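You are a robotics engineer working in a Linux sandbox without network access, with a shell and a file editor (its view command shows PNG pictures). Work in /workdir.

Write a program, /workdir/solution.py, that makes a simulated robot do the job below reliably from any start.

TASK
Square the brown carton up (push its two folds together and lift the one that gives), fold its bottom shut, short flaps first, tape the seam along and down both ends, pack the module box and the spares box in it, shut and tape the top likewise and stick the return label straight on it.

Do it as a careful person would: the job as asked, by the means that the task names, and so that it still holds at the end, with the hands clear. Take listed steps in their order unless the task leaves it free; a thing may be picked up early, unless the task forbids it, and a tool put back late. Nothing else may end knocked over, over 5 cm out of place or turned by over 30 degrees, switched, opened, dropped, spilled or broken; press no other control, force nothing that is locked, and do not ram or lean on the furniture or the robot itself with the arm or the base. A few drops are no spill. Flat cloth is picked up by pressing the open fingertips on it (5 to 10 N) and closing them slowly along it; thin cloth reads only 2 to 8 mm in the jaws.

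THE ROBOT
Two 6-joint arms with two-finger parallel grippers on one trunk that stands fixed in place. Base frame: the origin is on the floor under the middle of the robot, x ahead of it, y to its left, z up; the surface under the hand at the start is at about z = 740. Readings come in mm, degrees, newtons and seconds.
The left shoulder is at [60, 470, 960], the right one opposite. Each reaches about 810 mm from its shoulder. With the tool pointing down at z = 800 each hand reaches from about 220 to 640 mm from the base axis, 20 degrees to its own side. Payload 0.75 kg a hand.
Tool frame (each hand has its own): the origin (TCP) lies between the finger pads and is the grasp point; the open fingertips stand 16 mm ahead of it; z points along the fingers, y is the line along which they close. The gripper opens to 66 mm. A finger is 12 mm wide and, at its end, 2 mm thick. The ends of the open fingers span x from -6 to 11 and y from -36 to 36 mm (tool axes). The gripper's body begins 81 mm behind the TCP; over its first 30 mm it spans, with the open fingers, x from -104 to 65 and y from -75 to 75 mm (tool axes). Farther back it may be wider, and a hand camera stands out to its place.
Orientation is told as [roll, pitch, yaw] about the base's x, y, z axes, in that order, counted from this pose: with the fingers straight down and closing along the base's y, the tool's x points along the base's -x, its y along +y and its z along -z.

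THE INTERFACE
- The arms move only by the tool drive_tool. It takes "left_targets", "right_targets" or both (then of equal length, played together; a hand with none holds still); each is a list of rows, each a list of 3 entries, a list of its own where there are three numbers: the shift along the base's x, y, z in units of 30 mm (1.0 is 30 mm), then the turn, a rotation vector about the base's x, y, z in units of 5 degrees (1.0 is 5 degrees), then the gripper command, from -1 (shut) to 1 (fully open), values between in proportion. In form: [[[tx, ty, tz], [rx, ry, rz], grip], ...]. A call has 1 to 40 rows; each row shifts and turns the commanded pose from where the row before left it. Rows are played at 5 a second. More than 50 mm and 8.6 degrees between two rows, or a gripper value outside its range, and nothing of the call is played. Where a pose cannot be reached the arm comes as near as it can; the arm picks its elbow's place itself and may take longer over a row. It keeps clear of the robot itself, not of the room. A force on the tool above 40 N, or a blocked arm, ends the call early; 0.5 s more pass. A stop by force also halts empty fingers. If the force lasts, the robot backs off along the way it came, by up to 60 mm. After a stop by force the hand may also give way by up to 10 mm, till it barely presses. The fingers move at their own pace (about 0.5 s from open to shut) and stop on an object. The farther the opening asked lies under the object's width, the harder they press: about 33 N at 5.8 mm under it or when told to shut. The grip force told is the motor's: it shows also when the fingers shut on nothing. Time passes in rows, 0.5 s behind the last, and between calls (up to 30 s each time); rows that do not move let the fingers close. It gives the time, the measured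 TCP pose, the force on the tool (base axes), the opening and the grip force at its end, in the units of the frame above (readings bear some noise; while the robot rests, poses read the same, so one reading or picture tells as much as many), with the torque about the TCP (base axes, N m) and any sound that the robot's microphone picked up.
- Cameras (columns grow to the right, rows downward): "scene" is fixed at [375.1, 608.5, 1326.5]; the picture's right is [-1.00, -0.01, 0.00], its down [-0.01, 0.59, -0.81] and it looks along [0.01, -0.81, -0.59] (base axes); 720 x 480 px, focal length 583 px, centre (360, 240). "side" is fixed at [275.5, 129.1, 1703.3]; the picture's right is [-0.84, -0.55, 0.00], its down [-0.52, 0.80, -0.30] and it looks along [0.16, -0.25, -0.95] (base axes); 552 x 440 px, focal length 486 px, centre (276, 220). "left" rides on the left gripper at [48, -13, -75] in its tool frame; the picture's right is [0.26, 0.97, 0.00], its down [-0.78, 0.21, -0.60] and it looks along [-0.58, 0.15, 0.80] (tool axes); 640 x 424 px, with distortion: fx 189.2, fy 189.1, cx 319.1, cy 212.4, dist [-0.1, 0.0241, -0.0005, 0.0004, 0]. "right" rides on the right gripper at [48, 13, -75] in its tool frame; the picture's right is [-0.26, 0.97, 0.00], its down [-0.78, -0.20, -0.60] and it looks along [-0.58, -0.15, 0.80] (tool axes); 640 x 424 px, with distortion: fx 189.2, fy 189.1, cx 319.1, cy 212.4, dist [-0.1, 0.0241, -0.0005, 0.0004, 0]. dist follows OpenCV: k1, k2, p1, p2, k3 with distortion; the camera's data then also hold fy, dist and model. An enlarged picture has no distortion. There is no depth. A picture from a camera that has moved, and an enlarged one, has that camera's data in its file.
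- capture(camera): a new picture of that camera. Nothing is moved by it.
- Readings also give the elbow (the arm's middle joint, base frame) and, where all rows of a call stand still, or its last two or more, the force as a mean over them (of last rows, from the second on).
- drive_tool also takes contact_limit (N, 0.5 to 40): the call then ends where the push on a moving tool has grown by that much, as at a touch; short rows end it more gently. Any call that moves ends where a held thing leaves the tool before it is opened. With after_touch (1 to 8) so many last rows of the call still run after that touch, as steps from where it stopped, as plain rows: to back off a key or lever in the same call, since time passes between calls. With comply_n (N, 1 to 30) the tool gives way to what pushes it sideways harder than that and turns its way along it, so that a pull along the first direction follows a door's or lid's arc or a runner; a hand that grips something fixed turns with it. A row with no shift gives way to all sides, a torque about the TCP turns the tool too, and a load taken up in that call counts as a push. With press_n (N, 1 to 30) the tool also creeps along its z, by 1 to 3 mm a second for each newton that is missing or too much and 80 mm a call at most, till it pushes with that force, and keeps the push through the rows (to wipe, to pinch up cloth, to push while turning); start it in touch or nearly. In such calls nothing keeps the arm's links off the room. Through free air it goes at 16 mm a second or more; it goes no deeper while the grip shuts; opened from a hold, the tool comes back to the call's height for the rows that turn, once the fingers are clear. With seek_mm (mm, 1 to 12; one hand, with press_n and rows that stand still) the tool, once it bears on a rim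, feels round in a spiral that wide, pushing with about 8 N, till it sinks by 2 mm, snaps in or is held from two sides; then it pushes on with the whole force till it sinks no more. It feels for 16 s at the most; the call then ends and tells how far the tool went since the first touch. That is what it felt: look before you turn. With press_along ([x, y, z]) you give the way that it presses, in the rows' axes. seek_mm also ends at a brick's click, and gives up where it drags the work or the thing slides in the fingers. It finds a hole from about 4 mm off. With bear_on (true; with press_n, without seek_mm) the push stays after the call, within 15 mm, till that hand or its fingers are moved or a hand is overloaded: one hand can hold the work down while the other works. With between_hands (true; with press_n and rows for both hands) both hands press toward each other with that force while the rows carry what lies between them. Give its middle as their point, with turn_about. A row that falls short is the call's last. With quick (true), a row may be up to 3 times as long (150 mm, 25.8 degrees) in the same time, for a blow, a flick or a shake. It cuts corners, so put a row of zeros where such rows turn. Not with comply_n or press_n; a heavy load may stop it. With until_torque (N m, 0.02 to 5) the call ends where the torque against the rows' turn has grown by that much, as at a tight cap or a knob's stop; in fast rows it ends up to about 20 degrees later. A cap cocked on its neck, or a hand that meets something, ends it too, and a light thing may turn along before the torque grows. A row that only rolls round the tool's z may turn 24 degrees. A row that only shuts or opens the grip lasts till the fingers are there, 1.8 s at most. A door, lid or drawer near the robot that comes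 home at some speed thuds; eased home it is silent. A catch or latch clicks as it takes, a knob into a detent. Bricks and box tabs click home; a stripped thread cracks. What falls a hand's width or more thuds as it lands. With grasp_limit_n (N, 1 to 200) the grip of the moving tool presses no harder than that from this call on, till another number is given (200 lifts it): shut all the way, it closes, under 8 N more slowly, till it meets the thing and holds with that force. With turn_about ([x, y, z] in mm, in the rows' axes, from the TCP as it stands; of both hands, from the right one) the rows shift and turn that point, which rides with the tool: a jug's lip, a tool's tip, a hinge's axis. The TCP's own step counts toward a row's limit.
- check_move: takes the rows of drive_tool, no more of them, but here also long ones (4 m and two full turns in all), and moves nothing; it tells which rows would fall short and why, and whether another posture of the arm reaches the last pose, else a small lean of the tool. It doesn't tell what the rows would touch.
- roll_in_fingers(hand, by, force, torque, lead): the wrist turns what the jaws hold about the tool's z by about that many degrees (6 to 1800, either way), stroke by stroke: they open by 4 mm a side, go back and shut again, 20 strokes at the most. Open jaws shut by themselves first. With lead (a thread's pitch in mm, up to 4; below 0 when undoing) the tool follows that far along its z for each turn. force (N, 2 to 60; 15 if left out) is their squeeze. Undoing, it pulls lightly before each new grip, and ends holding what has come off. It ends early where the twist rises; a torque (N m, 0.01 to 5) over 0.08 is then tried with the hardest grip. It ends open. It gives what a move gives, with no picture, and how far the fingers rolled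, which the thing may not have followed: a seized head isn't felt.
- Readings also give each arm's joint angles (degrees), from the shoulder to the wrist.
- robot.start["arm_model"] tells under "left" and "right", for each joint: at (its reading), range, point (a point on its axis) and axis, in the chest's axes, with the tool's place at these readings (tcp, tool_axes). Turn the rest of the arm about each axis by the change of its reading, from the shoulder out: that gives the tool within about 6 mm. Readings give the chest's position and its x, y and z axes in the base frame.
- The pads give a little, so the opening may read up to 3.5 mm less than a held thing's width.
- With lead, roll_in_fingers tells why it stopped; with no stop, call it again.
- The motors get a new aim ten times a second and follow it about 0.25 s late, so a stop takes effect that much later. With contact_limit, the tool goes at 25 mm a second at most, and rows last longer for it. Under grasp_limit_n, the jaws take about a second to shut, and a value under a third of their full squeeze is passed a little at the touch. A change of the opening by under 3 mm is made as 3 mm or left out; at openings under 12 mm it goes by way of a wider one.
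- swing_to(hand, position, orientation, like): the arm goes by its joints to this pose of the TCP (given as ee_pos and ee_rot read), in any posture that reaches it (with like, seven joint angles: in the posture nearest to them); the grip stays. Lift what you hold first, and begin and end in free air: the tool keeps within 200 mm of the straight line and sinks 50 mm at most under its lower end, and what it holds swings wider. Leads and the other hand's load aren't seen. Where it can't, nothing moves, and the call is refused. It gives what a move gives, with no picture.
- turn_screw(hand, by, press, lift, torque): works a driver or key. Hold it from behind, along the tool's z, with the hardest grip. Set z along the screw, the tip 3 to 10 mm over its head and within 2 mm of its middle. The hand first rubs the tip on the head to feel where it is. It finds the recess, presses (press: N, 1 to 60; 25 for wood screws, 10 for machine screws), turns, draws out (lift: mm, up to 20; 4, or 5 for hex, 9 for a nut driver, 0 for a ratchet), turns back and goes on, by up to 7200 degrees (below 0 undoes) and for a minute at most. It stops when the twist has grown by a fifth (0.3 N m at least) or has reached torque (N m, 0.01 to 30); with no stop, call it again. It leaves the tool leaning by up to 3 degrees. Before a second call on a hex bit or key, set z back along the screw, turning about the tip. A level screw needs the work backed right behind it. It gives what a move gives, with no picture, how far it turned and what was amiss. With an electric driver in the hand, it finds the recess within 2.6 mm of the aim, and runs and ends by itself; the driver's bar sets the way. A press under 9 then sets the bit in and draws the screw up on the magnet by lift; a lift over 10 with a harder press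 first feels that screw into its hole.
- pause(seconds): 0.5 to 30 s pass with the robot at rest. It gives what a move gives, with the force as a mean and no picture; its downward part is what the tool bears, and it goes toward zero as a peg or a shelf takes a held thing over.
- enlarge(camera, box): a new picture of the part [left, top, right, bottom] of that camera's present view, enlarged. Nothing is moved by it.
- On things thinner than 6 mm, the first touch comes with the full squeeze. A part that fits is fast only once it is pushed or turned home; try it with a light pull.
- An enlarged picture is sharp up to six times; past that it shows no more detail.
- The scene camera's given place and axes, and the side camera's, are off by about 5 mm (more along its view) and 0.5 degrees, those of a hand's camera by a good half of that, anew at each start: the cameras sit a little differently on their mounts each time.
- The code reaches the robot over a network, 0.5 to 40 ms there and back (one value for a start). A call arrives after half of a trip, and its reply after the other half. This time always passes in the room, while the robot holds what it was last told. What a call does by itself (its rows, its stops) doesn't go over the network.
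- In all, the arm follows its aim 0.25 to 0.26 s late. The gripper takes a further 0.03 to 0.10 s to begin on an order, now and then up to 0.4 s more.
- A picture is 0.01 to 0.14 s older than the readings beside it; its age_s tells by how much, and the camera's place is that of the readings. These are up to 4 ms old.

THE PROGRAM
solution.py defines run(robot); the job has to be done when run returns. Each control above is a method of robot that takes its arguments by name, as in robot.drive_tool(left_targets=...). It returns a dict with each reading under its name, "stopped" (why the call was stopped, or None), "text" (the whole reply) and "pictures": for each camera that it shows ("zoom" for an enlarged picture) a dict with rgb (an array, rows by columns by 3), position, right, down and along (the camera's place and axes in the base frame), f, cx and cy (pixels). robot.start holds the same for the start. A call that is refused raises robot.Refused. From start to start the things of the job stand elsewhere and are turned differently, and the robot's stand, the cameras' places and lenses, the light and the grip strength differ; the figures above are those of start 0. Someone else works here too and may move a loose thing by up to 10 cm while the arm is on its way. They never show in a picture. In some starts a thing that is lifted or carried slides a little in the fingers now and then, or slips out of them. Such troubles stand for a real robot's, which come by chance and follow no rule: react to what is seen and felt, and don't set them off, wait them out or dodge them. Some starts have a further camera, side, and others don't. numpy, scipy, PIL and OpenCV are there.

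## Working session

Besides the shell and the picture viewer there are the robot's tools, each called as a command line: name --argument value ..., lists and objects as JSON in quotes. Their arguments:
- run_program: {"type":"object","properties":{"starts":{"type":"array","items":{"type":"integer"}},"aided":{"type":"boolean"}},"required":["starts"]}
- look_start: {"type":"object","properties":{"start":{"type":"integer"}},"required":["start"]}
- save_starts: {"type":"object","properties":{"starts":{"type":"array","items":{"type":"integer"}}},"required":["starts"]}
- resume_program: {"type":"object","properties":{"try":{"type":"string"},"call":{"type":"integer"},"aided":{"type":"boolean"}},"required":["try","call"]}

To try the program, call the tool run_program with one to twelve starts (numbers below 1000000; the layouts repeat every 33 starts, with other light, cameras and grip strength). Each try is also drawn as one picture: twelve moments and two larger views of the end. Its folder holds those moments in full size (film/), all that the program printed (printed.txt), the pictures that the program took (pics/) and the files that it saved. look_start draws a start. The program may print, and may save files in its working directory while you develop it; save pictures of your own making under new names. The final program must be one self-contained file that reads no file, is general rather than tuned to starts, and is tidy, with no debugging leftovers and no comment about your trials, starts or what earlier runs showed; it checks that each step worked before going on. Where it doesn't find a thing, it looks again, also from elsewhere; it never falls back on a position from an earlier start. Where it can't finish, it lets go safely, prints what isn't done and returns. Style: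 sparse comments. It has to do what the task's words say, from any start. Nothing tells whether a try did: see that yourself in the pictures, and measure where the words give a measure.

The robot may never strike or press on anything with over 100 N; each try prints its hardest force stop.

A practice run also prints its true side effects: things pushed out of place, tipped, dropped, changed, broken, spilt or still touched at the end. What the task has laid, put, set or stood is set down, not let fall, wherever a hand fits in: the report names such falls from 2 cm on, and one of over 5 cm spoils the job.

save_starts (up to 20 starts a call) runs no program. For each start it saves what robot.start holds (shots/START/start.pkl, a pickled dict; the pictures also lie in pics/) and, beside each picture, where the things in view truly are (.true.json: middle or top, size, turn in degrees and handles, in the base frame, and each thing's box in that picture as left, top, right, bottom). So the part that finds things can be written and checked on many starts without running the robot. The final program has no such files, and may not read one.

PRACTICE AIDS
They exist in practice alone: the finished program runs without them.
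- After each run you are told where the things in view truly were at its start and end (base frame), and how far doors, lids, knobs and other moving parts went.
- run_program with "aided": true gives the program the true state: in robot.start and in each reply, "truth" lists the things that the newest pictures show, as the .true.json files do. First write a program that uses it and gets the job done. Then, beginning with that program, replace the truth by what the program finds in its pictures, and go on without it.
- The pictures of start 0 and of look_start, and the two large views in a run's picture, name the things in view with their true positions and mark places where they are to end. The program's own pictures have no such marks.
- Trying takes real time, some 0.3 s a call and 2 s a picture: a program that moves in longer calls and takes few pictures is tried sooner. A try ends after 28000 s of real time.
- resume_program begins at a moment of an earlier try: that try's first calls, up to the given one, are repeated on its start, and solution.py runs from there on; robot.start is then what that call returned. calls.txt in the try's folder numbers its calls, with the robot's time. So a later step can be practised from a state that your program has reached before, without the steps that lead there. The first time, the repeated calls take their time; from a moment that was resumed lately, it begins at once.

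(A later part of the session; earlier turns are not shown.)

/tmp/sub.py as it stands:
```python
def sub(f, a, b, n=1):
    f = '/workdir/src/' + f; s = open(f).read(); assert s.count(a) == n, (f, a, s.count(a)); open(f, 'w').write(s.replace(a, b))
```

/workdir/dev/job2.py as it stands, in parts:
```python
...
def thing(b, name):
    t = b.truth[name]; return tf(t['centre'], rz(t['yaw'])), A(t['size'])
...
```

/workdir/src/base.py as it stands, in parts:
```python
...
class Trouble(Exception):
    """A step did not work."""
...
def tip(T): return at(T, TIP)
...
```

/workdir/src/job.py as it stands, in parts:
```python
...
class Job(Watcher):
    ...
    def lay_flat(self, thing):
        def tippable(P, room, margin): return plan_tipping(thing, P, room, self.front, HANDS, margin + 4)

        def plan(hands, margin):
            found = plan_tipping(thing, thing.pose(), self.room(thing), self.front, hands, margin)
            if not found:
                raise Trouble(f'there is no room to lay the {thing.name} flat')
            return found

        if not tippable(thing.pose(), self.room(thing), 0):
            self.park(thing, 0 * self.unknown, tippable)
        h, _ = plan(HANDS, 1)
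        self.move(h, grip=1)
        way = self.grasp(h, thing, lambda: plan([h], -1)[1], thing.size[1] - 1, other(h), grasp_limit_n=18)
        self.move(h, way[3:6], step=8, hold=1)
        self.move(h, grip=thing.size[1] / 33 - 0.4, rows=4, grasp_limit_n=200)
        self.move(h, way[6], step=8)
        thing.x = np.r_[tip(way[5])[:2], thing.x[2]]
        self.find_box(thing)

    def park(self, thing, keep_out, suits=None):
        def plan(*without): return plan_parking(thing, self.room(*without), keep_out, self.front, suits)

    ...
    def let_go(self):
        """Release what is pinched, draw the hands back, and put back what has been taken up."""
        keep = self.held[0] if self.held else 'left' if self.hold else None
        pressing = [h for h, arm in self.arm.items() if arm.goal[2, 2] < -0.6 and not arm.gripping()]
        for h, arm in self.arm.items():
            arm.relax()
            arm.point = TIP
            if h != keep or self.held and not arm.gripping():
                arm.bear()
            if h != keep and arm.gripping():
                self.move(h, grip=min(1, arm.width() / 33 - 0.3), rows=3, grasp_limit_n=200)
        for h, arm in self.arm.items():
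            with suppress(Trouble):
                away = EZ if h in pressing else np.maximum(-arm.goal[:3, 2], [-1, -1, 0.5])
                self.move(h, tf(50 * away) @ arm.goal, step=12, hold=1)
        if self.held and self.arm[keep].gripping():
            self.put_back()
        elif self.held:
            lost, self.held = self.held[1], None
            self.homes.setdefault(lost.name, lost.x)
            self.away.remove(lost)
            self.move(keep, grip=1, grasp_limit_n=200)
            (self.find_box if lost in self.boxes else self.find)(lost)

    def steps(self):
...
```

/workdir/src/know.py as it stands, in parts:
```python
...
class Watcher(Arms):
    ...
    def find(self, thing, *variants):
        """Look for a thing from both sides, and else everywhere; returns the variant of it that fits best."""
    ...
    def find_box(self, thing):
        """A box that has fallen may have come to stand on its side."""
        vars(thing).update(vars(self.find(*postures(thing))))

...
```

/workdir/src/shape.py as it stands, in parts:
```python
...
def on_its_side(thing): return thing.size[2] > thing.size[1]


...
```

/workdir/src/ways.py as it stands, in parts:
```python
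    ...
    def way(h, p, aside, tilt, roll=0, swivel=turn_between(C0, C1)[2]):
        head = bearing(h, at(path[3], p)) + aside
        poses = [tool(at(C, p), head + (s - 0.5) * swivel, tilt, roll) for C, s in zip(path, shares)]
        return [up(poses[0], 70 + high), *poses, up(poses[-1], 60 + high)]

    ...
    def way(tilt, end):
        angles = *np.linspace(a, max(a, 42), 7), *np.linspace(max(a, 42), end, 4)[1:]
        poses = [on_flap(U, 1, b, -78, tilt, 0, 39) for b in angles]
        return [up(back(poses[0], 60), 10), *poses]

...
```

```bash
cd /workdir/src; PYTHONPATH=/tmp python3 - <<'P'
from sub import sub
sub('job.py', '''        thing.x = np.r_[tip(way[5])[:2], thing.x[2]]
        self.find_box(thing)
''', '''        thing.x = np.r_[tip(way[5])[:2], thing.x[2]]
        self.find_box(thing)
        if on_its_side(thing):
            raise Trouble(f'the {thing.name} still stands on its side')
''')
sub('job.py', '''            (self.find_box if lost in self.boxes else self.find)(lost)
''', '''            find = self.find_box if lost in self.boxes else self.find
            find(lost)
''')
P
cd /workdir; src/build.sh base.py view.py shape.py see.py arm.py ways.py plan.py know.py job.py; cp solution.py keep/final_v8.py; wc -l solution.py; grep -n "Dev\|truth\|open(" solution.py | head
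```

```text
2216 solution.py
```

run_program --starts '[269,271,272,273,274,276,277,278,280,282,295,303]'

```text
start 269: the program ran to its end; ended at 1683 s after 818 calls; force stops 1, the hardest at 40 N; side effects: none; picture: runs/165_start269/film.png
truly, at the start (base frame, mm): brown carton middle [471.0, -84.0, 742.0], turned -110.0 degrees; module box middle [408.0, 91.0, 755.0], turned -5.0 degrees; brown carton inside top [431.0, -69.0, 813.0], turned -110.0 degrees; spares box middle [391.0, 204.0, 756.0], turned 108.0 degrees; return label middle [579.0, 130.0, 815.0], turned -62.0 degrees; brown carton back bottom flap middle [345.0, -187.0, 751.0], turned to 0.0 degrees (shut 90.0, open 0.0); brown carton right bottom flap middle [338.0, -217.0, 744.0], turned to -0.0 degrees (shut 90.0, open 0.0); brown carton back wall middle [424.0, -215.0, 751.0], turned to 178.0 degrees (shut 90.0, open 0.0); brown carton front bottom flap middle [392.0, -55.0, 742.0], turned to 0.0 degrees (shut 90.0, open 0.0); brown carton right wall middle [414.0, -244.0, 744.0], turned to 2.0 degrees (shut 90.0, open 0.0); brown carton left bottom flap middle [406.0, -28.0, 748.0], turned to 0.0 degrees (shut 90.0, open 0.0); brown carton left wall middle [481.0, -55.0, 748.0], turned to 2.0 degrees (shut 90.0, open 0.0); label feeder middle [608.0, 146.0, 777.0], turned -62.0 degrees; brown carton back top flap middle [503.0, -243.0, 751.0], turned to 0.0 degrees (shut 90.0, open 0.0); power socket middle [425.0, 410.0, 749.0], turned 3.0 degrees; brown carton right top flap middle [489.0, -271.0, 744.0], turned to -0.0 degrees (shut 90.0, open 0.0)
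truly, at the end (base frame, mm): brown carton middle [478.0, -123.0, 790.0], turned -46.0 degrees; module box middle [425.0, -172.0, 762.0], turned -47.0 degrees; brown carton inside top [426.0, -173.0, 748.0], turned -46.0 degrees; spares box middle [420.0, -168.0, 793.0], turned 134.0 degrees; return label middle [403.0, -192.0, 840.0], turned -136.0 degrees; brown carton left top flap middle [379.0, -125.0, 834.0], turned to 89.9 degrees (shut 90.0, open 0.0); brown carton back top flap middle [398.0, -196.0, 838.0], turned to 90.2 degrees (shut 90.0, open 0.0); brown carton front top flap middle [452.0, -147.0, 838.0], turned to 90.2 degrees (shut 90.0, open 0.0); brown carton left wall middle [354.0, -99.0, 790.0], turned to 91.0 degrees (shut 90.0, open 0.0); brown carton back wall middle [373.0, -221.0, 790.0], turned to 89.0 degrees (shut 90.0, open 0.0); brown carton right top flap middle [472.0, -219.0, 834.0], turned to 89.9 degrees (shut 90.0, open 0.0); brown carton left bottom flap middle [379.0, -125.0, 745.0], turned to 89.7 degrees (shut 90.0, open 0.0); brown carton right wall middle [496.0, -245.0, 790.0], turned to 91.0 degrees (shut 90.0, open 0.0); brown carton back bottom flap middle [398.0, -196.0, 742.0], turned to 90.0 degrees (shut 90.0, open 0.0); brown carton front bottom flap middle [452.0, -147.0, 742.0], turned to 90.0 degrees (shut 90.0, open 0.0); brown carton right bottom flap middle [472.0, -219.0, 745.0], turned to 89.7 degrees (shut 90.0, open 0.0)
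truly, parts that move: brown carton back bottom flap turns from 90 (shut) to 0 (open) degrees: 0 at the start, -0.1 to 90.4 on the way, 90 at the end; brown carton right bottom flap turns from 90 (shut) to 0 (open) degrees: -0 at the start, -0 to 110 on the way, 89.7 at the end; brown carton back wall turns from 90 (shut) to 0 (open) degrees: 178 at the start, 45 to 178 on the way, 89 at the end; brown carton front bottom flap turns from 90 (shut) to 0 (open) degrees: 0 at the start, -0.6 to 90.4 on the way, 90 at the end; brown carton right wall turns from 90 (shut) to 0 (open) degrees: 2 at the start, 2 to 135 on the way, 91 at the end; brown carton left bottom flap turns from 90 (shut) to 0 (open) degrees: 0 at the start, -0.5 to 109.3 on the way, 89.7 at the end; brown carton left wall turns from 90 (shut) to 0 (open) degrees: 2 at the start, 2 to 135 on the way, 91 at the end; brown carton back top flap turns from 90 (shut) to 0 (open) degrees: 0 at the start, -58 to 90.4 on the way, 90.2 at the end
Trouble with squaring the carton up: the carton is not to be seen
Trouble with squaring the carton up: the carton is not to be seen
Trouble with squaring the carton up: the carton is not to be seen
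Trouble with squaring the carton up: stopped in row 2 (right hand): the force on the tool passed its limit at 40 N (the readings are from after the stop); the commanded pose is now the measured one

start 271: the program ran to its end; ended at 1403 s after 694 calls; force stops 0; side effects: none; picture: runs/165_start271/film.png
truly, at the start (base frame, mm): brown carton middle [519.0, -150.0, 742.0], turned -107.0 degrees; module box middle [420.0, 45.0, 755.0], turned 0.0 degrees; brown carton inside top [479.0, -138.0, 813.0], turned -107.0 degrees; spares box middle [351.0, 172.0, 756.0], turned 121.0 degrees; return label middle [583.0, 100.0, 815.0], turned -90.0 degrees; brown carton back bottom flap middle [399.0, -260.0, 751.0], turned to 0.0 degrees (shut 90.0, open 0.0); brown carton right bottom flap middle [394.0, -290.0, 744.0], turned to -0.0 degrees (shut 90.0, open 0.0); brown carton back wall middle [480.0, -284.0, 751.0], turned to 178.0 degrees (shut 90.0, open 0.0); brown carton front bottom flap middle [439.0, -126.0, 742.0], turned to 0.0 degrees (shut 90.0, open 0.0); brown carton right wall middle [471.0, -313.0, 744.0], turned to 2.0 degrees (shut 90.0, open 0.0); brown carton left bottom flap middle [451.0, -98.0, 748.0], turned to 0.0 degrees (shut 90.0, open 0.0); brown carton left wall middle [528.0, -121.0, 748.0], turned to 2.0 degrees (shut 90.0, open 0.0); brown carton back top flap middle [560.0, -308.0, 751.0], turned to 0.0 degrees (shut 90.0, open 0.0); brown carton right top flap middle [548.0, -336.0, 744.0], turned to -0.0 degrees (shut 90.0, open 0.0); brown carton front top flap middle [600.0, -174.0, 742.0], turned to 0.0 degrees (shut 90.0, open 0.0); brown carton left top flap middle [605.0, -144.0, 748.0],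 turned to 0.0 degrees (shut 90.0, open 0.0)
truly, at the end (base frame, mm): brown carton middle [481.0, -120.0, 790.0], turned -47.0 degrees; module box middle [428.0, -170.0, 762.0], turned 133.0 degrees; brown carton inside top [429.0, -170.0, 748.0], turned -47.0 degrees; spares box middle [426.0, -169.0, 793.0], turned 133.0 degrees; return label middle [406.0, -188.0, 840.0], turned -136.0 degrees; brown carton left top flap middle [383.0, -121.0, 834.0], turned to 89.9 degrees (shut 90.0, open 0.0); brown carton back top flap middle [402.0, -193.0, 838.0], turned to 90.2 degrees (shut 90.0, open 0.0); brown carton front top flap middle [456.0, -145.0, 838.0], turned to 90.2 degrees (shut 90.0, open 0.0); brown carton left wall middle [358.0, -95.0, 790.0], turned to 90.9 degrees (shut 90.0, open 0.0); brown carton back wall middle [376.0, -218.0, 790.0], turned to 89.1 degrees (shut 90.0, open 0.0); brown carton right top flap middle [475.0, -216.0, 834.0], turned to 89.9 degrees (shut 90.0, open 0.0); brown carton left bottom flap middle [383.0, -121.0, 745.0], turned to 89.7 degrees (shut 90.0, open 0.0); brown carton right wall middle [499.0, -243.0, 790.0], turned to 90.9 degrees (shut 90.0, open 0.0); brown carton back bottom flap middle [402.0, -193.0, 742.0], turned to 90.0 degrees (shut 90.0, open 0.0); brown carton front bottom flap middle [456.0, -145.0, 742.0], turned to 90.0 degrees (shut 90.0, open 0.0); label feeder middle [616.0, 100.0, 777.0], turned -90.0 degrees
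truly, parts that move: brown carton back bottom flap turns from 90 (shut) to 0 (open) degrees: 0 at the start, 0 to 90.4 on the way, 90 at the end; brown carton right bottom flap turns from 90 (shut) to 0 (open) degrees: -0 at the start, -0 to 108.2 on the way, 89.7 at the end; brown carton back wall turns from 90 (shut) to 0 (open) degrees: 178 at the start, 45 to 178 on the way, 89.1 at the end; brown carton front bottom flap turns from 90 (shut) to 0 (open) degrees: 0 at the start, -0.1 to 90.4 on the way, 90 at the end; brown carton right wall turns from 90 (shut) to 0 (open) degrees: 2 at the start, 2 to 135 on the way, 90.9 at the end; brown carton left bottom flap turns from 90 (shut) to 0 (open) degrees: 0 at the start, 0 to 109.6 on the way, 89.7 at the end; brown carton left wall turns from 90 (shut) to 0 (open) degrees: 2 at the start, 2 to 135 on the way, 90.9 at the end; brown carton back top flap turns from 90 (shut) to 0 (open) degrees: 0 at the start, -58.9 to 90.4 on the way, 90.2 at the end

start 272: the program ran to its end; ended at 1442 s after 763 calls; force stops 0; side effects: none; picture: runs/165_start272/film.png
truly, at the start (base frame, mm): brown carton middle [463.0, -96.0, 742.0], turned -76.0 degrees; module box middle [403.0, 92.0, 755.0], turned -2.0 degrees; brown carton inside top [422.0, -106.0, 813.0], turned -76.0 degrees; spares box middle [447.0, 308.0, 756.0], turned -97.0 degrees; return label middle [637.0, 142.0, 815.0], turned -61.0 degrees; brown carton left bottom flap middle [378.0, -86.0, 748.0], turned to 0.0 degrees (shut 90.0, open 0.0); brown carton front bottom flap middle [382.0, -116.0, 742.0], turned to 0.0 degrees (shut 90.0, open 0.0); power socket middle [425.0, 410.0, 749.0], turned 3.0 degrees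; brown carton back bottom flap middle [415.0, -252.0, 751.0], turned to 0.0 degrees (shut 90.0, open 0.0); guide pin middle [490.0, 410.0, 753.0], turned -87.0 degrees; brown carton left wall middle [456.0, -66.0, 748.0], turned to 2.0 degrees (shut 90.0, open 0.0); brown carton right bottom flap middle [426.0, -280.0, 744.0], turned to -0.0 degrees (shut 90.0, open 0.0); capacitor middle [420.0, 465.0, 753.0], turned -95.0 degrees; brown carton back wall middle [497.0, -231.0, 751.0], turned to 178.0 degrees (shut 90.0, open 0.0); guide pin middle [550.0, 410.0, 753.0], turned -95.0 degrees; magnet foot middle [485.0, 465.0, 750.0], turned -88.0 degrees
truly, at the end (base frame, mm): brown carton middle [485.0, -122.0, 790.0], turned -49.0 degrees; module box middle [431.0, -172.0, 762.0], turned 131.0 degrees; brown carton inside top [430.0, -169.0, 748.0], turned -49.0 degrees; spares box middle [428.0, -168.0, 793.0], turned -50.0 degrees; return label middle [403.0, -189.0, 840.0], turned -140.0 degrees; brown carton left top flap middle [387.0, -119.0, 834.0], turned to 89.9 degrees (shut 90.0, open 0.0); brown carton front top flap middle [458.0, -145.0, 838.0], turned to 90.2 degrees (shut 90.0, open 0.0); brown carton back top flap middle [403.0, -192.0, 838.0], turned to 90.3 degrees (shut 90.0, open 0.0); brown carton right top flap middle [473.0, -219.0, 834.0], turned to 89.9 degrees (shut 90.0, open 0.0); brown carton left wall middle [364.0, -92.0, 790.0], turned to 89.9 degrees (shut 90.0, open 0.0); brown carton back wall middle [376.0, -216.0, 790.0], turned to 90.1 degrees (shut 90.0, open 0.0); blue tape gun middle [519.0, -426.0, 769.0], turned 23.0 degrees; brown carton left bottom flap middle [387.0, -119.0, 745.0], turned to 89.7 degrees (shut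 90.0, open 0.0); brown carton right wall middle [496.0, -246.0, 790.0], turned to 89.9 degrees (shut 90.0, open 0.0); brown carton front bottom flap middle [458.0, -145.0, 742.0], turned to 90.0 degrees (shut 90.0, open 0.0); brown carton back bottom flap middle [403.0, -192.0, 742.0], turned to 90.0 degrees (shut 90.0, open 0.0)
truly, parts that move: brown carton left bottom flap turns from 90 (shut) to 0 (open) degrees: 0 at the start, -0.3 to 109.3 on the way, 89.7 at the end; brown carton front bottom flap turns from 90 (shut) to 0 (open) degrees: 0 at the start, -1 to 90.4 on the way, 90 at the end; brown carton back bottom flap turns from 90 (shut) to 0 (open) degrees: 0 at the start, -0.9 to 90.4 on the way, 90 at the end; brown carton left wall turns from 90 (shut) to 0 (open) degrees: 2 at the start, 2 to 135 on the way, 89.9 at the end; brown carton right bottom flap turns from 90 (shut) to 0 (open) degrees: -0 at the start, -0 to 107.4 on the way, 89.7 at the end; brown carton back wall turns from 90 (shut) to 0 (open) degrees: 178 at the start, 45 to 178 on the way, 90.1 at the end; brown carton right wall turns from 90 (shut) to 0 (open) degrees: 2 at the start, 2 to 135 on the way, 89.9 at the end; brown carton back top flap turns from 90 (shut) to 0 (open) degrees: 0 at the start, -58.5 to 90.4 on the way, 90.3 at the end
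Trouble with shutting and taping its bottom: stopped in row 7 (right hand): the held thing left the tool; the commanded pose is now the measured one
Trouble with packing the spares box: the spares box does not come down in its place

start 273: the program ran to its end; ended at 1414 s after 662 calls; force stops 0; side effects: none; picture: runs/165_start273/film.png
truly, at the start (base frame, mm): module box middle [478.0, 174.0, 755.0], turned 91.0 degrees; brown carton inside top [459.0, -80.0, 813.0], turned -98.0 degrees; spares box middle [302.0, 105.0, 756.0], turned -154.0 degrees; return label middle [566.0, 118.0, 815.0], turned -102.0 degrees; label feeder middle [598.0, 111.0, 777.0], turned -102.0 degrees; brown carton left bottom flap middle [426.0, -45.0, 748.0], turned to 0.0 degrees (shut 90.0, open 0.0); power socket middle [375.0, 360.0, 749.0], turned 3.0 degrees; guide pin middle [440.0, 360.0, 753.0], turned -87.0 degrees; brown carton front bottom flap middle [418.0, -74.0, 742.0], turned to 0.0 degrees (shut 90.0, open 0.0); guide pin middle [500.0, 360.0, 753.0], turned -95.0 degrees; brown carton left wall middle [505.0, -56.0, 748.0], turned to 2.0 degrees (shut 90.0, open 0.0); capacitor middle [370.0, 415.0, 753.0], turned -95.0 degrees; brown carton back bottom flap middle [399.0, -213.0, 751.0], turned to 0.0 degrees (shut 90.0, open 0.0); magnet foot middle [435.0, 415.0, 750.0], turned -88.0 degrees; brown carton right bottom flap middle [399.0, -243.0, 744.0], turned to -0.0 degrees (shut 90.0, open 0.0); magnet foot middle [495.0, 415.0, 750.0], turned -86.0 degrees
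truly, at the end (base frame, mm): brown carton middle [469.0, -119.0, 790.0], turned -46.0 degrees; module box middle [415.0, -168.0, 762.0], turned 134.0 degrees; brown carton inside top [417.0, -169.0, 748.0], turned -46.0 degrees; spares box middle [418.0, -171.0, 793.0], turned -46.0 degrees; return label middle [390.0, -189.0, 840.0], turned -137.0 degrees; brown carton left top flap middle [370.0, -120.0, 834.0], turned to 89.9 degrees (shut 90.0, open 0.0); brown carton back top flap middle [389.0, -192.0, 838.0], turned to 90.2 degrees (shut 90.0, open 0.0); brown carton front top flap middle [443.0, -144.0, 838.0], turned to 90.2 degrees (shut 90.0, open 0.0); brown carton left wall middle [346.0, -94.0, 790.0], turned to 90.7 degrees (shut 90.0, open 0.0); brown carton back wall middle [363.0, -217.0, 790.0], turned to 89.3 degrees (shut 90.0, open 0.0); brown carton right top flap middle [462.0, -216.0, 834.0], turned to 89.9 degrees (shut 90.0, open 0.0); brown carton left bottom flap middle [370.0, -120.0, 745.0], turned to 89.7 degrees (shut 90.0, open 0.0); brown carton right wall middle [486.0, -242.0, 790.0], turned to 90.7 degrees (shut 90.0, open 0.0); brown carton back bottom flap middle [389.0, -192.0, 742.0], turned to 90.0 degrees (shut 90.0, open 0.0); brown carton front bottom flap middle [443.0, -144.0, 742.0], turned to 90.0 degrees (shut 90.0, open 0.0); blue tape gun middle [473.0, -475.0, 769.0], turned -10.0 degrees
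truly, parts that move: brown carton left bottom flap turns from 90 (shut) to 0 (open) degrees: 0 at the start, 0 to 105.2 on the way, 89.7 at the end; brown carton front bottom flap turns from 90 (shut) to 0 (open) degrees: 0 at the start, 0 to 90.4 on the way, 90 at the end; brown carton left wall turns from 90 (shut) to 0 (open) degrees: 2 at the start, 2 to 135 on the way, 90.7 at the end; brown carton back bottom flap turns from 90 (shut) to 0 (open) degrees: 0 at the start, 0 to 90.4 on the way, 90 at the end; brown carton right bottom flap turns from 90 (shut) to 0 (open) degrees: -0 at the start, -0 to 107.9 on the way, 89.7 at the end; brown carton back wall turns from 90 (shut) to 0 (open) degrees: 178 at the start, 45 to 178 on the way, 89.3 at the end; brown carton right wall turns from 90 (shut) to 0 (open) degrees: 2 at the start, 2 to 135 on the way, 90.7 at the end; brown carton back top flap turns from 90 (shut) to 0 (open) degrees: 0 at the start, -58.6 to 90.4 on the way, 90.2 at the end
Trouble with squaring the carton up: the spares box has moved

start 274: the program ran to its end; ended at 1246 s after 673 calls; force stops 0; side effects: none; picture: runs/165_start274/film.png
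truly, at the start (base frame, mm): brown carton middle [530.0, -130.0, 742.0], turned -90.0 degrees; module box middle [389.0, 60.0, 755.0], turned -99.0 degrees; brown carton inside top [488.0, -130.0, 813.0], turned -90.0 degrees; spares box middle [479.0, 214.0, 756.0], turned 39.0 degrees; return label middle [633.0, 100.0, 815.0], turned -90.0 degrees; brown carton back bottom flap middle [446.0, -270.0, 751.0], turned to 0.0 degrees (shut 90.0, open 0.0); brown carton front bottom flap middle [446.0, -130.0, 742.0], turned to 0.0 degrees (shut 90.0, open 0.0); brown carton left bottom flap middle [450.0, -100.0, 748.0], turned to 0.0 degrees (shut 90.0, open 0.0); brown carton right bottom flap middle [450.0, -300.0, 744.0], turned to -0.0 degrees (shut 90.0, open 0.0); brown carton back wall middle [530.0, -270.0, 751.0], turned to 178.0 degrees (shut 90.0, open 0.0); brown carton left wall middle [530.0, -100.0, 748.0], turned to 2.0 degrees (shut 90.0, open 0.0); brown carton right wall middle [530.0, -300.0, 744.0], turned to 2.0 degrees (shut 90.0, open 0.0); brown carton back top flap middle [614.0, -270.0, 751.0], turned to 0.0 degrees (shut 90.0, open 0.0); brown carton left top flap middle [610.0, -100.0, 748.0], turned to 0.0 degrees (shut 90.0, open 0.0); brown carton front top flap middle [614.0, -130.0, 742.0], turned to 0.0 degrees (shut 90.0, open 0.0); brown carton right top flap middle [610.0, -300.0, 744.0], turned to -0.0 degrees (shut 90.0, open 0.0)
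truly, at the end (base frame, mm): brown carton middle [489.0, -120.0, 790.0], turned -47.0 degrees; module box middle [434.0, -166.0, 762.0], turned -47.0 degrees; brown carton inside top [437.0, -169.0, 748.0], turned -47.0 degrees; spares box middle [437.0, -164.0, 793.0], turned -47.0 degrees; return label middle [407.0, -186.0, 840.0], turned -136.0 degrees; brown carton left top flap middle [390.0, -121.0, 834.0], turned to 89.9 degrees (shut 90.0, open 0.0); brown carton back top flap middle [409.0, -193.0, 838.0], turned to 90.2 degrees (shut 90.0, open 0.0); brown carton front top flap middle [463.0, -144.0, 838.0], turned to 90.2 degrees (shut 90.0, open 0.0); brown carton left wall middle [366.0, -94.0, 790.0], turned to 90.6 degrees (shut 90.0, open 0.0); brown carton back wall middle [383.0, -217.0, 790.0], turned to 89.4 degrees (shut 90.0, open 0.0); brown carton right top flap middle [482.0, -216.0, 834.0], turned to 89.9 degrees (shut 90.0, open 0.0); brown carton left bottom flap middle [390.0, -121.0, 745.0], turned to 89.7 degrees (shut 90.0, open 0.0); brown carton right wall middle [506.0, -243.0, 790.0], turned to 90.6 degrees (shut 90.0, open 0.0); brown carton back bottom flap middle [409.0, -193.0, 742.0], turned to 90.0 degrees (shut 90.0, open 0.0); brown carton front bottom flap middle [463.0, -144.0, 742.0], turned to 90.0 degrees (shut 90.0, open 0.0); brown carton right bottom flap middle [482.0, -216.0, 745.0], turned to 89.7 degrees (shut 90.0, open 0.0)
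truly, parts that move: brown carton back bottom flap turns from 90 (shut) to 0 (open) degrees: 0 at the start, -0.6 to 90.4 on the way, 90 at the end; brown carton front bottom flap turns from 90 (shut) to 0 (open) degrees: 0 at the start, 0 to 90.4 on the way, 90 at the end; brown carton left bottom flap turns from 90 (shut) to 0 (open) degrees: 0 at the start, 0 to 108 on the way, 89.7 at the end; brown carton right bottom flap turns from 90 (shut) to 0 (open) degrees: -0 at the start, -0 to 109.6 on the way, 89.7 at the end; brown carton back wall turns from 90 (shut) to 0 (open) degrees: 178 at the start, 45 to 178 on the way, 89.4 at the end; brown carton left wall turns from 90 (shut) to 0 (open) degrees: 2 at the start, 2 to 135 on the way, 90.6 at the end; brown carton right wall turns from 90 (shut) to 0 (open) degrees: 2 at the start, 2 to 135 on the way, 90.6 at the end; brown carton back top flap turns from 90 (shut) to 0 (open) degrees: 0 at the start, -59.1 to 90.4 on the way, 90.2 at the end

start 276: the program ran to its end; ended at 1478 s after 723 calls; force stops 0; side effects: none; picture: runs/165_start276/film.png
truly, at the start (base frame, mm): module box middle [377.0, -24.0, 755.0], turned 10.0 degrees; brown carton inside top [440.0, -177.0, 813.0], turned -111.0 degrees; spares box middle [367.0, 94.0, 756.0], turned -113.0 degrees; return label middle [546.0, 42.0, 815.0], turned -96.0 degrees; label feeder middle [579.0, 39.0, 777.0], turned -96.0 degrees; brown carton left bottom flap middle [416.0, -135.0, 748.0], turned to 0.0 degrees (shut 90.0, open 0.0); brown carton back bottom flap middle [351.0, -292.0, 751.0], turned to 0.0 degrees (shut 90.0, open 0.0); brown carton front bottom flap middle [401.0, -162.0, 742.0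], turned to 0.0 degrees (shut 90.0, open 0.0); brown carton back wall middle [429.0, -322.0, 751.0], turned to 178.0 degrees (shut 90.0, open 0.0); power socket middle [425.0, 310.0, 749.0], turned 3.0 degrees; brown carton right wall middle [419.0, -351.0, 744.0], turned to 2.0 degrees (shut 90.0, open 0.0); brown carton left wall middle [490.0, -164.0, 748.0], turned to 2.0 degrees (shut 90.0, open 0.0); guide pin middle [490.0, 310.0, 753.0], turned -87.0 degrees; brown carton back top flap middle [508.0, -353.0, 751.0], turned to 0.0 degrees (shut 90.0, open 0.0); capacitor middle [420.0, 365.0, 753.0], turned -95.0 degrees; brown carton right top flap middle [493.0, -379.0, 744.0], turned to -0.0 degrees (shut 90.0, open 0.0)
truly, at the end (base frame, mm): brown carton middle [482.0, -120.0, 790.0], turned -46.0 degrees; module box middle [425.0, -171.0, 762.0], turned -46.0 degrees; brown carton inside top [431.0, -170.0, 748.0], turned -46.0 degrees; spares box middle [429.0, -168.0, 793.0], turned -46.0 degrees; return label middle [407.0, -189.0, 840.0], turned -136.0 degrees; brown carton left top flap middle [383.0, -122.0, 834.0], turned to 89.9 degrees (shut 90.0, open 0.0); brown carton back top flap middle [403.0, -193.0, 838.0], turned to 90.2 degrees (shut 90.0, open 0.0); brown carton front top flap middle [457.0, -145.0, 838.0], turned to 90.2 degrees (shut 90.0, open 0.0); brown carton left wall middle [358.0, -96.0, 790.0], turned to 91.2 degrees (shut 90.0, open 0.0); brown carton back wall middle [377.0, -218.0, 790.0], turned to 88.8 degrees (shut 90.0, open 0.0); brown carton right top flap middle [477.0, -216.0, 834.0], turned to 89.9 degrees (shut 90.0, open 0.0); brown carton left bottom flap middle [383.0, -122.0, 745.0], turned to 89.7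 degrees (shut 90.0, open 0.0); brown carton right wall middle [501.0, -242.0, 790.0], turned to 91.2 degrees (shut 90.0, open 0.0); brown carton back bottom flap middle [403.0, -193.0, 742.0], turned to 90.0 degrees (shut 90.0, open 0.0); label feeder middle [579.0, 39.0, 777.0], turned -96.0 degrees; blue tape gun middle [520.0, -517.0, 769.0], turned 22.0 degrees
truly, parts that move: brown carton left bottom flap turns from 90 (shut) to 0 (open) degrees: 0 at the start, 0 to 109.5 on the way, 89.7 at the end; brown carton back bottom flap turns from 90 (shut) to 0 (open) degrees: 0 at the start, -1.5 to 90.4 on the way, 90 at the end; brown carton front bottom flap turns from 90 (shut) to 0 (open) degrees: 0 at the start, -1.5 to 90.4 on the way, 90 at the end; brown carton back wall turns from 90 (shut) to 0 (open) degrees: 178 at the start, 45 to 178 on the way, 88.8 at the end; brown carton right wall turns from 90 (shut) to 0 (open) degrees: 2 at the start, 2 to 135 on the way, 91.2 at the end; brown carton left wall turns from 90 (shut) to 0 (open) degrees: 2 at the start, 2 to 135 on the way, 91.2 at the end; brown carton back top flap turns from 90 (shut) to 0 (open) degrees: 0 at the start, -58.5 to 90.4 on the way, 90.2 at the end; brown carton right top flap turns from 90 (shut) to 0 (open) degrees: -0 at the start, -0 to 107 on the way, 89.9 at the end

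start 277: the program ran to its end; ended at 699 s after 288 calls; force stops 0; side effects: none; picture: runs/165_start277/film.png
truly, at the start (base frame, mm): brown carton middle [341.0, -153.0, 742.0], turned -52.0 degrees; module box middle [291.0, 62.0, 755.0], turned 133.0 degrees; brown carton inside top [308.0, -179.0, 813.0], turned -52.0 degrees; spares box middle [351.0, 232.0, 756.0], turned -97.0 degrees; return label middle [503.0, 104.0, 815.0], turned -78.0 degrees; brown carton back wall middle [427.0, -263.0, 751.0], turned to 178.0 degrees (shut 90.0, open 0.0); brown carton back bottom flap middle [361.0, -314.0, 751.0], turned to 0.0 degrees (shut 90.0, open 0.0); brown carton right wall middle [446.0, -287.0, 744.0], turned to 2.0 degrees (shut 90.0, open 0.0); brown carton right bottom flap middle [383.0, -336.0, 744.0], turned to -0.0 degrees (shut 90.0, open 0.0); brown carton back top flap middle [493.0, -211.0, 751.0], turned to 0.0 degrees (shut 90.0, open 0.0); brown carton right top flap middle [509.0, -237.0, 744.0], turned to -0.0 degrees (shut 90.0, open 0.0); brown carton front bottom flap middle [275.0, -204.0, 742.0], turned to 0.0 degrees (shut 90.0, open 0.0); brown carton left wall middle [322.0, -129.0, 748.0], turned to 2.0 degrees (shut 90.0, open 0.0); brown carton left bottom flap middle [259.0, -178.0, 748.0], turned to 0.0 degrees (shut 90.0, open 0.0); brown carton front top flap middle [407.0, -101.0, 742.0], turned to 0.0 degrees (shut 90.0, open 0.0); blue tape gun middle [385.0, -473.0, 769.0], turned 0.0 degrees
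truly, at the end (base frame, mm): brown carton middle [329.0, -220.0, 859.0], turned -44.0 degrees; module box middle [485.0, 256.0, 755.0], turned 45.0 degrees; brown carton inside top [379.0, -169.0, 901.0], turned -44.0 degrees; spares box middle [351.0, 232.0, 756.0], turned -97.0 degrees; return label middle [503.0, 104.0, 815.0], turned -78.0 degrees; brown carton left bottom flap middle [332.0, -123.0, 905.0], turned to 86.9 degrees (shut 90.0, open 0.0); brown carton left wall middle [307.0, -98.0, 859.0], turned to 90.0 degrees (shut 90.0, open 0.0); brown carton back bottom flap middle [410.0, -138.0, 929.0], turned to 51.5 degrees (shut 90.0, open 0.0); brown carton front bottom flap middle [349.0, -200.0, 929.0], turned to 52.0 degrees (shut 90.0, open 0.0); brown carton back wall middle [430.0, -118.0, 859.0], turned to 90.0 degrees (shut 90.0, open 0.0); brown carton left top flap middle [307.0, -98.0, 779.0], turned to 0.0 degrees (shut 90.0, open 0.0); brown carton right bottom flap middle [427.0, -215.0, 905.0], turned to 86.9 degrees (shut 90.0, open 0.0); brown carton back top flap middle [430.0, -118.0, 775.0], turned to 0.1 degrees (shut 90.0, open 0.0); brown carton right wall middle [452.0, -240.0, 859.0], turned to 90.0 degrees (shut 90.0, open 0.0); brown carton front top flap middle [330.0, -220.0, 775.0], turned to 1.3 degrees (shut 90.0, open 0.0); brown carton right top flap middle [452.0, -240.0, 779.0], turned to -0.1 degrees (shut 90.0, open 0.0)
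truly, parts that move: brown carton back wall turns from 90 (shut) to 0 (open) degrees: 178 at the start, 45 to 178 on the way, 90 at the end; brown carton back bottom flap turns from 90 (shut) to 0 (open) degrees: 0 at the start, 0 to 90.4 on the way, 51.5 at the end; brown carton right wall turns from 90 (shut) to 0 (open) degrees: 2 at the start, 2 to 135 on the way, 90 at the end; brown carton right bottom flap turns from 90 (shut) to 0 (open) degrees: -0 at the start, -0 to 105.6 on the way, 86.9 at the end; brown carton back top flap turns from 90 (shut) to 0 (open) degrees: 0 at the start, -3.5 to 1.4 on the way, 0.1 at the end; brown carton right top flap turns from 90 (shut) to 0 (open) degrees: -0 at the start, -0.1 to -0 on the way, -0.1 at the end; brown carton front bottom flap turns from 90 (shut) to 0 (open) degrees: 0 at the start, 0 to 90.4 on the way, 52 at the end; brown carton left wall turns from 90 (shut) to 0 (open) degrees: 2 at the start, 2 to 135 on the way, 90 at the end
Trouble with shutting and taping its bottom: a long flap stands open
Trouble with shutting and taping its bottom: the card is not between the fingers
Trouble with shutting and taping its bottom: the card is not between the fingers
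Trouble with shutting and taping its bottom: the card is not between the fingers
Trouble with shutting and taping its bottom: the card is not between the fingers
Trouble with shutting and taping its bottom: the card is not between the fingers
Trouble with shutting and taping its bottom: the card is not between the fingers
Trouble with shutting and taping its bottom: the card is not between the fingers
Not done: shutting and taping its bottom, turning it over, spreading its flaps, packing the module box, packing the spares box, shutting and taping its top, peeling the label off, sticking it on, putting the tape gun back

start 278: the program ran to its end; ended at 1169 s after 640 calls; force stops 0; side effects: none; picture: runs/165_start278/film.png
truly, at the start (base frame, mm): brown carton middle [497.0, -85.0, 742.0], turned -97.0 degrees; module box middle [405.0, 75.0, 755.0], turned -4.0 degrees; brown carton inside top [455.0, -80.0, 813.0], turned -97.0 degrees; spares box middle [330.0, 221.0, 756.0], turned 124.0 degrees; return label middle [472.0, 193.0, 815.0], turned -95.0 degrees; brown carton back bottom flap middle [396.0, -213.0, 751.0], turned to 0.0 degrees (shut 90.0, open 0.0); label feeder middle [505.0, 190.0, 777.0], turned -95.0 degrees; brown carton right bottom flap middle [396.0, -244.0, 744.0], turned to -0.0 degrees (shut 90.0, open 0.0); brown carton front bottom flap middle [413.0, -75.0, 742.0], turned to 0.0 degrees (shut 90.0, open 0.0); brown carton left bottom flap middle [421.0, -45.0, 748.0], turned to 0.0 degrees (shut 90.0, open 0.0); brown carton back wall middle [479.0, -224.0, 751.0], turned to 178.0 degrees (shut 90.0, open 0.0); brown carton left wall middle [500.0, -55.0, 748.0], turned to 2.0 degrees (shut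 90.0, open 0.0); power socket middle [375.0, 410.0, 749.0], turned 3.0 degrees; guide pin middle [440.0, 410.0, 753.0], turned -87.0 degrees; guide pin middle [500.0, 410.0, 753.0], turned -95.0 degrees; brown carton back top flap middle [562.0, -235.0, 751.0], turned to 0.0 degrees (shut 90.0, open 0.0)
truly, at the end (base frame, mm): brown carton middle [461.0, -114.0, 790.0], turned -46.0 degrees; module box middle [407.0, -164.0, 762.0], turned 134.0 degrees; brown carton inside top [410.0, -164.0, 748.0], turned -46.0 degrees; spares box middle [407.0, -162.0, 793.0], turned 133.0 degrees; return label middle [383.0, -183.0, 840.0], turned -137.0 degrees; brown carton left top flap middle [362.0, -116.0, 834.0], turned to 89.9 degrees (shut 90.0, open 0.0); brown carton back top flap middle [381.0, -186.0, 838.0], turned to 90.3 degrees (shut 90.0, open 0.0); brown carton front top flap middle [436.0, -139.0, 838.0], turned to 90.2 degrees (shut 90.0, open 0.0); brown carton left wall middle [338.0, -90.0, 790.0], turned to 91.5 degrees (shut 90.0, open 0.0); brown carton back wall middle [356.0, -211.0, 790.0], turned to 88.5 degrees (shut 90.0, open 0.0); brown carton right top flap middle [456.0, -209.0, 834.0], turned to 89.9 degrees (shut 90.0, open 0.0); brown carton left bottom flap middle [362.0, -116.0, 745.0], turned to 89.7 degrees (shut 90.0, open 0.0); brown carton right wall middle [480.0, -236.0, 790.0], turned to 91.5 degrees (shut 90.0, open 0.0); brown carton back bottom flap middle [381.0, -186.0, 742.0], turned to 90.0 degrees (shut 90.0, open 0.0); brown carton front bottom flap middle [436.0, -139.0, 742.0], turned to 90.0 degrees (shut 90.0, open 0.0); blue tape gun middle [427.0, -414.0, 769.0], turned 0.0 degrees
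truly, parts that move: brown carton back bottom flap turns from 90 (shut) to 0 (open) degrees: 0 at the start, 0 to 90.4 on the way, 90 at the end; brown carton right bottom flap turns from 90 (shut) to 0 (open) degrees: -0 at the start, -0 to 106.9 on the way, 89.7 at the end; brown carton front bottom flap turns from 90 (shut) to 0 (open) degrees: 0 at the start, 0 to 90.4 on the way, 90 at the end; brown carton left bottom flap turns from 90 (shut) to 0 (open) degrees: 0 at the start, 0 to 109.4 on the way, 89.7 at the end; brown carton back wall turns from 90 (shut) to 0 (open) degrees: 178 at the start, 45 to 178 on the way, 88.5 at the end; brown carton left wall turns from 90 (shut) to 0 (open) degrees: 2 at the start, 2 to 135 on the way, 91.5 at the end; brown carton back top flap turns from 90 (shut) to 0 (open) degrees: 0 at the start, -58.5 to 90.4 on the way, 90.3 at the end; brown carton right top flap turns from 90 (shut) to 0 (open) degrees: -0 at the start, -0 to 105.1 on the way, 89.9 at the end

start 280: the program ran to its end; ended at 1299 s after 640 calls; force stops 0; side effects: none; picture: runs/165_start280/film.png
truly, at the start (base frame, mm): brown carton middle [432.0, -73.0, 742.0], turned -66.0 degrees; module box middle [306.0, 104.0, 755.0], turned -5.0 degrees; brown carton inside top [393.0, -91.0, 813.0], turned -66.0 degrees; spares box middle [341.0, 197.0, 756.0], turned 5.0 degrees; return label middle [470.0, 124.0, 815.0], turned -86.0 degrees; brown carton back bottom flap middle [413.0, -235.0, 751.0], turned to 0.0 degrees (shut 90.0, open 0.0); brown carton front bottom flap middle [355.0, -108.0, 742.0], turned to 0.0 degrees (shut 90.0, open 0.0); brown carton left bottom flap middle [347.0, -79.0, 748.0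], turned to 0.0 degrees (shut 90.0, open 0.0); brown carton back wall middle [490.0, -201.0, 751.0], turned to 178.0 degrees (shut 90.0, open 0.0); brown carton left wall middle [419.0, -46.0, 748.0], turned to 2.0 degrees (shut 90.0, open 0.0); brown carton back top flap middle [566.0, -166.0, 751.0], turned to 0.0 degrees (shut 90.0, open 0.0); brown carton front top flap middle [508.0, -39.0, 742.0], turned to 0.0 degrees (shut 90.0, open 0.0); brown carton left top flap middle [492.0, -13.0, 748.0], turned to 0.0 degrees (shut 90.0, open 0.0); label feeder middle [503.0, 126.0, 777.0], turned -86.0 degrees; blue tape gun middle [435.0, -404.0, 769.0], turned 6.0 degrees; guide pin middle [390.0, 410.0, 753.0], turned -87.0 degrees
truly, at the end (base frame, mm): brown carton middle [433.0, -126.0, 790.0], turned -48.0 degrees; module box middle [377.0, -174.0, 762.0], turned 133.0 degrees; brown carton inside top [380.0, -174.0, 748.0], turned -48.0 degrees; spares box middle [378.0, -174.0, 793.0], turned 133.0 degrees; return label middle [356.0, -192.0, 840.0], turned -137.0 degrees; brown carton left top flap middle [334.0, -125.0, 834.0], turned to 89.9 degrees (shut 90.0, open 0.0); brown carton back top flap middle [352.0, -197.0, 838.0], turned to 90.2 degrees (shut 90.0, open 0.0); brown carton front top flap middle [407.0, -150.0, 838.0], turned to 90.2 degrees (shut 90.0, open 0.0); brown carton left wall middle [311.0, -98.0, 790.0], turned to 90.8 degrees (shut 90.0, open 0.0); brown carton back wall middle [325.0, -221.0, 790.0], turned to 89.2 degrees (shut 90.0, open 0.0); brown carton right top flap middle [424.0, -222.0, 834.0], turned to 89.9 degrees (shut 90.0, open 0.0); brown carton left bottom flap middle [334.0, -125.0, 745.0], turned to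 89.7 degrees (shut 90.0, open 0.0); brown carton back bottom flap middle [352.0, -197.0, 742.0], turned to 90.0 degrees (shut 90.0, open 0.0); brown carton front bottom flap middle [407.0, -150.0, 742.0], turned to 90.0 degrees (shut 90.0, open 0.0); blue tape gun middle [442.0, -411.0, 769.0], turned -1.0 degrees; label feeder middle [503.0, 126.0, 777.0], turned -86.0 degrees
truly, parts that move: brown carton back bottom flap turns from 90 (shut) to 0 (open) degrees: 0 at the start, 0 to 90.4 on the way, 90 at the end; brown carton front bottom flap turns from 90 (shut) to 0 (open) degrees: 0 at the start, 0 to 90.4 on the way, 90 at the end; brown carton left bottom flap turns from 90 (shut) to 0 (open) degrees: 0 at the start, 0 to 107.4 on the way, 89.7 at the end; brown carton back wall turns from 90 (shut) to 0 (open) degrees: 178 at the start, 45 to 178 on the way, 89.2 at the end; brown carton left wall turns from 90 (shut) to 0 (open) degrees: 2 at the start, 2 to 135 on the way, 90.8 at the end; brown carton back top flap turns from 90 (shut) to 0 (open) degrees: 0 at the start, -58.5 to 90.4 on the way, 90.2 at the end; brown carton front top flap turns from 90 (shut) to 0 (open) degrees: 0 at the start, -56.7 to 90.4 on the way, 90.2 at the end; brown carton left top flap turns from 90 (shut) to 0 (open) degrees: 0 at the start, -1.3 to 108.7 on the way, 89.9 at the end

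start 282: the program did not end by itself; ended at 65 s after 26 calls; force stops 0; side effects: none; picture: runs/165_start282/film.png
truly, at the start (base frame, mm): brown carton middle [281.0, -21.0, 742.0], turned -75.0 degrees; module box middle [514.0, 71.0, 755.0], turned -102.0 degrees; brown carton inside top [240.0, -32.0, 813.0], turned -75.0 degrees; spares box middle [283.0, 253.0, 756.0], turned 134.0 degrees; return label middle [413.0, 285.0, 815.0], turned -74.0 degrees; label feeder middle [445.0, 294.0, 777.0], turned -74.0 degrees; brown carton left wall middle [274.0, 8.0, 748.0], turned to 2.0 degrees (shut 90.0, open 0.0); brown carton left top flap middle [351.0, 28.0, 748.0], turned to 0.0 degrees (shut 90.0, open 0.0); brown carton left bottom flap middle [196.0, -12.0, 748.0], turned to 0.0 degrees (shut 90.0, open 0.0); brown carton front top flap middle [362.0, 0.0, 742.0], turned to 0.0 degrees (shut 90.0, open 0.0); brown carton front bottom flap middle [200.0, -42.0, 742.0], turned to 0.0 degrees (shut 90.0, open 0.0); brown carton back wall middle [316.0, -156.0, 751.0], turned to 178.0 degrees (shut 90.0, open 0.0); brown carton back top flap middle [397.0, -135.0, 751.0], turned to 0.0 degrees (shut 90.0, open 0.0); brown carton back bottom flap middle [235.0, -178.0, 751.0], turned to 0.0 degrees (shut 90.0, open 0.0); brown carton right wall middle [324.0, -186.0, 744.0], turned to 2.0 degrees (shut 90.0, open 0.0); guide pin middle [390.0, 510.0, 753.0], turned -87.0 degrees
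truly, at the end (base frame, mm): module box middle [514.0, 71.0, 755.0], turned -102.0 degrees; brown carton inside top [240.0, -32.0, 813.0], turned -75.0 degrees; spares box middle [283.0, 253.0, 756.0], turned 134.0 degrees; return label middle [413.0, 285.0, 815.0], turned -74.0 degrees; brown carton left top flap middle [351.0, 28.0, 748.0], turned to 0.0 degrees (shut 90.0, open 0.0); brown carton front top flap middle [362.0, 0.0, 742.0], turned to 0.0 degrees (shut 90.0, open 0.0); brown carton left wall middle [274.0, 8.0, 748.0], turned to 2.0 degrees (shut 90.0, open 0.0); brown carton left bottom flap middle [196.0, -12.0, 748.0], turned to 0.0 degrees (shut 90.0, open 0.0); brown carton back top flap middle [397.0, -135.0, 751.0], turned to 0.0 degrees (shut 90.0, open 0.0); brown carton front bottom flap middle [200.0, -42.0, 742.0], turned to 0.0 degrees (shut 90.0, open 0.0); blue tape gun middle [465.0, -348.0, 769.0], turned 3.0 degrees; brown carton back wall middle [316.0, -156.0, 751.0], turned to 178.0 degrees (shut 90.0, open 0.0); label feeder middle [445.0, 294.0, 777.0], turned -74.0 degrees; brown carton right wall middle [324.0, -186.0, 744.0], turned to 2.0 degrees (shut 90.0, open 0.0); brown carton back bottom flap middle [235.0, -178.0, 751.0], turned to 0.0 degrees (shut 90.0, open 0.0); brown carton right bottom flap middle [246.0, -206.0, 744.0], turned to -0.0 degrees (shut 90.0, open 0.0)
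truly, parts that move: brown carton left wall turns from 90 (shut) to 0 (open) degrees: 2 at the start, 2 to 2 on the way, 2 at the end; brown carton left top flap turns from 90 (shut) to 0 (open) degrees: 0 at the start, 0 to 0 on the way, 0 at the end; brown carton left bottom flap turns from 90 (shut) to 0 (open) degrees: 0 at the start, 0 to 0 on the way, 0 at the end; brown carton front top flap turns from 90 (shut) to 0 (open) degrees: 0 at the start, 0 to 0 on the way, 0 at the end; brown carton front bottom flap turns from 90 (shut) to 0 (open) degrees: 0 at the start, 0 to 0 on the way, 0 at the end; brown carton back wall turns from 90 (shut) to 0 (open) degrees: 178 at the start, 178 to 178 on the way, 178 at the end; brown carton back top flap turns from 90 (shut) to 0 (open) degrees: 0 at the start, 0 to 0 on the way, 0 at the end; brown carton back bottom flap turns from 90 (shut) to 0 (open) degrees: 0 at the start, 0 to 0 on the way, 0 at the end

start 295: the program ran to its end; ended at 1161 s after 655 calls; force stops 0; side effects: none; picture: runs/165_start295/film.png
truly, at the start (base frame, mm): module box middle [463.0, 73.0, 755.0], turned 143.0 degrees; brown carton inside top [447.0, -137.0, 813.0], turned -113.0 degrees; spares box middle [481.0, 255.0, 756.0], turned 93.0 degrees; return label middle [610.0, 60.0, 815.0], turned -78.0 degrees; brown carton back wall middle [431.0, -282.0, 751.0], turned to 178.0 degrees (shut 90.0, open 0.0); brown carton back bottom flap middle [354.0, -249.0, 751.0], turned to 0.0 degrees (shut 90.0, open 0.0); brown carton back top flap middle [508.0, -314.0, 751.0], turned to 0.0 degrees (shut 90.0, open 0.0); brown carton front bottom flap middle [409.0, -120.0, 742.0], turned to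 0.0 degrees (shut 90.0, open 0.0); brown carton left wall middle [497.0, -125.0, 748.0], turned to 2.0 degrees (shut 90.0, open 0.0); brown carton left bottom flap middle [424.0, -94.0, 748.0], turned to 0.0 degrees (shut 90.0, open 0.0); brown carton front top flap middle [563.0, -186.0, 742.0], turned to 0.0 degrees (shut 90.0, open 0.0); brown carton left top flap middle [571.0, -156.0, 748.0], turned to 0.0 degrees (shut 90.0, open 0.0); blue tape gun middle [522.0, -517.0, 769.0], turned 0.0 degrees; power socket middle [425.0, 360.0, 749.0], turned 3.0 degrees; guide pin middle [490.0, 360.0, 753.0], turned -87.0 degrees; capacitor middle [420.0, 415.0, 753.0], turned -95.0 degrees
truly, at the end (base frame, mm): brown carton middle [479.0, -121.0, 790.0], turned -47.0 degrees; module box middle [425.0, -169.0, 762.0], turned 132.0 degrees; brown carton inside top [426.0, -169.0, 748.0], turned -47.0 degrees; spares box middle [426.0, -167.0, 793.0], turned 132.0 degrees; return label middle [399.0, -188.0, 840.0], turned -137.0 degrees; brown carton left top flap middle [380.0, -120.0, 834.0], turned to 89.9 degrees (shut 90.0, open 0.0); brown carton back top flap middle [398.0, -192.0, 838.0], turned to 90.3 degrees (shut 90.0, open 0.0); brown carton front top flap middle [453.0, -145.0, 838.0], turned to 90.2 degrees (shut 90.0, open 0.0); brown carton back wall middle [372.0, -216.0, 790.0], turned to 89.2 degrees (shut 90.0, open 0.0); brown carton left wall middle [357.0, -94.0, 790.0], turned to 90.8 degrees (shut 90.0, open 0.0); brown carton right top flap middle [471.0, -217.0, 834.0], turned to 89.9 degrees (shut 90.0, open 0.0); brown carton left bottom flap middle [380.0, -120.0, 745.0], turned to 89.7 degrees (shut 90.0, open 0.0); brown carton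 right wall middle [495.0, -244.0, 790.0], turned to 90.8 degrees (shut 90.0, open 0.0); brown carton back bottom flap middle [398.0, -192.0, 742.0], turned to 90.0 degrees (shut 90.0, open 0.0); brown carton front bottom flap middle [453.0, -145.0, 742.0], turned to 90.0 degrees (shut 90.0, open 0.0); label feeder middle [642.0, 67.0, 777.0], turned -78.0 degrees
truly, parts that move: brown carton back wall turns from 90 (shut) to 0 (open) degrees: 178 at the start, 45 to 178 on the way, 89.2 at the end; brown carton back bottom flap turns from 90 (shut) to 0 (open) degrees: 0 at the start, 0 to 90.4 on the way, 90 at the end; brown carton back top flap turns from 90 (shut) to 0 (open) degrees: 0 at the start, -59.2 to 90.4 on the way, 90.3 at the end; brown carton front bottom flap turns from 90 (shut) to 0 (open) degrees: 0 at the start, 0 to 90.4 on the way, 90 at the end; brown carton left wall turns from 90 (shut) to 0 (open) degrees: 2 at the start, 2 to 135 on the way, 90.8 at the end; brown carton left bottom flap turns from 90 (shut) to 0 (open) degrees: 0 at the start, 0 to 108.4 on the way, 89.7 at the end; brown carton front top flap turns from 90 (shut) to 0 (open) degrees: 0 at the start, -56.2 to 90.4 on the way, 90.2 at the end; brown carton left top flap turns from 90 (shut) to 0 (open) degrees: 0 at the start, 0 to 106.6 on the way, 89.9 at the end

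start 303: the program ran to its end; ended at 1152 s after 621 calls; force stops 0; side effects: none; picture: runs/165_start303/film.png
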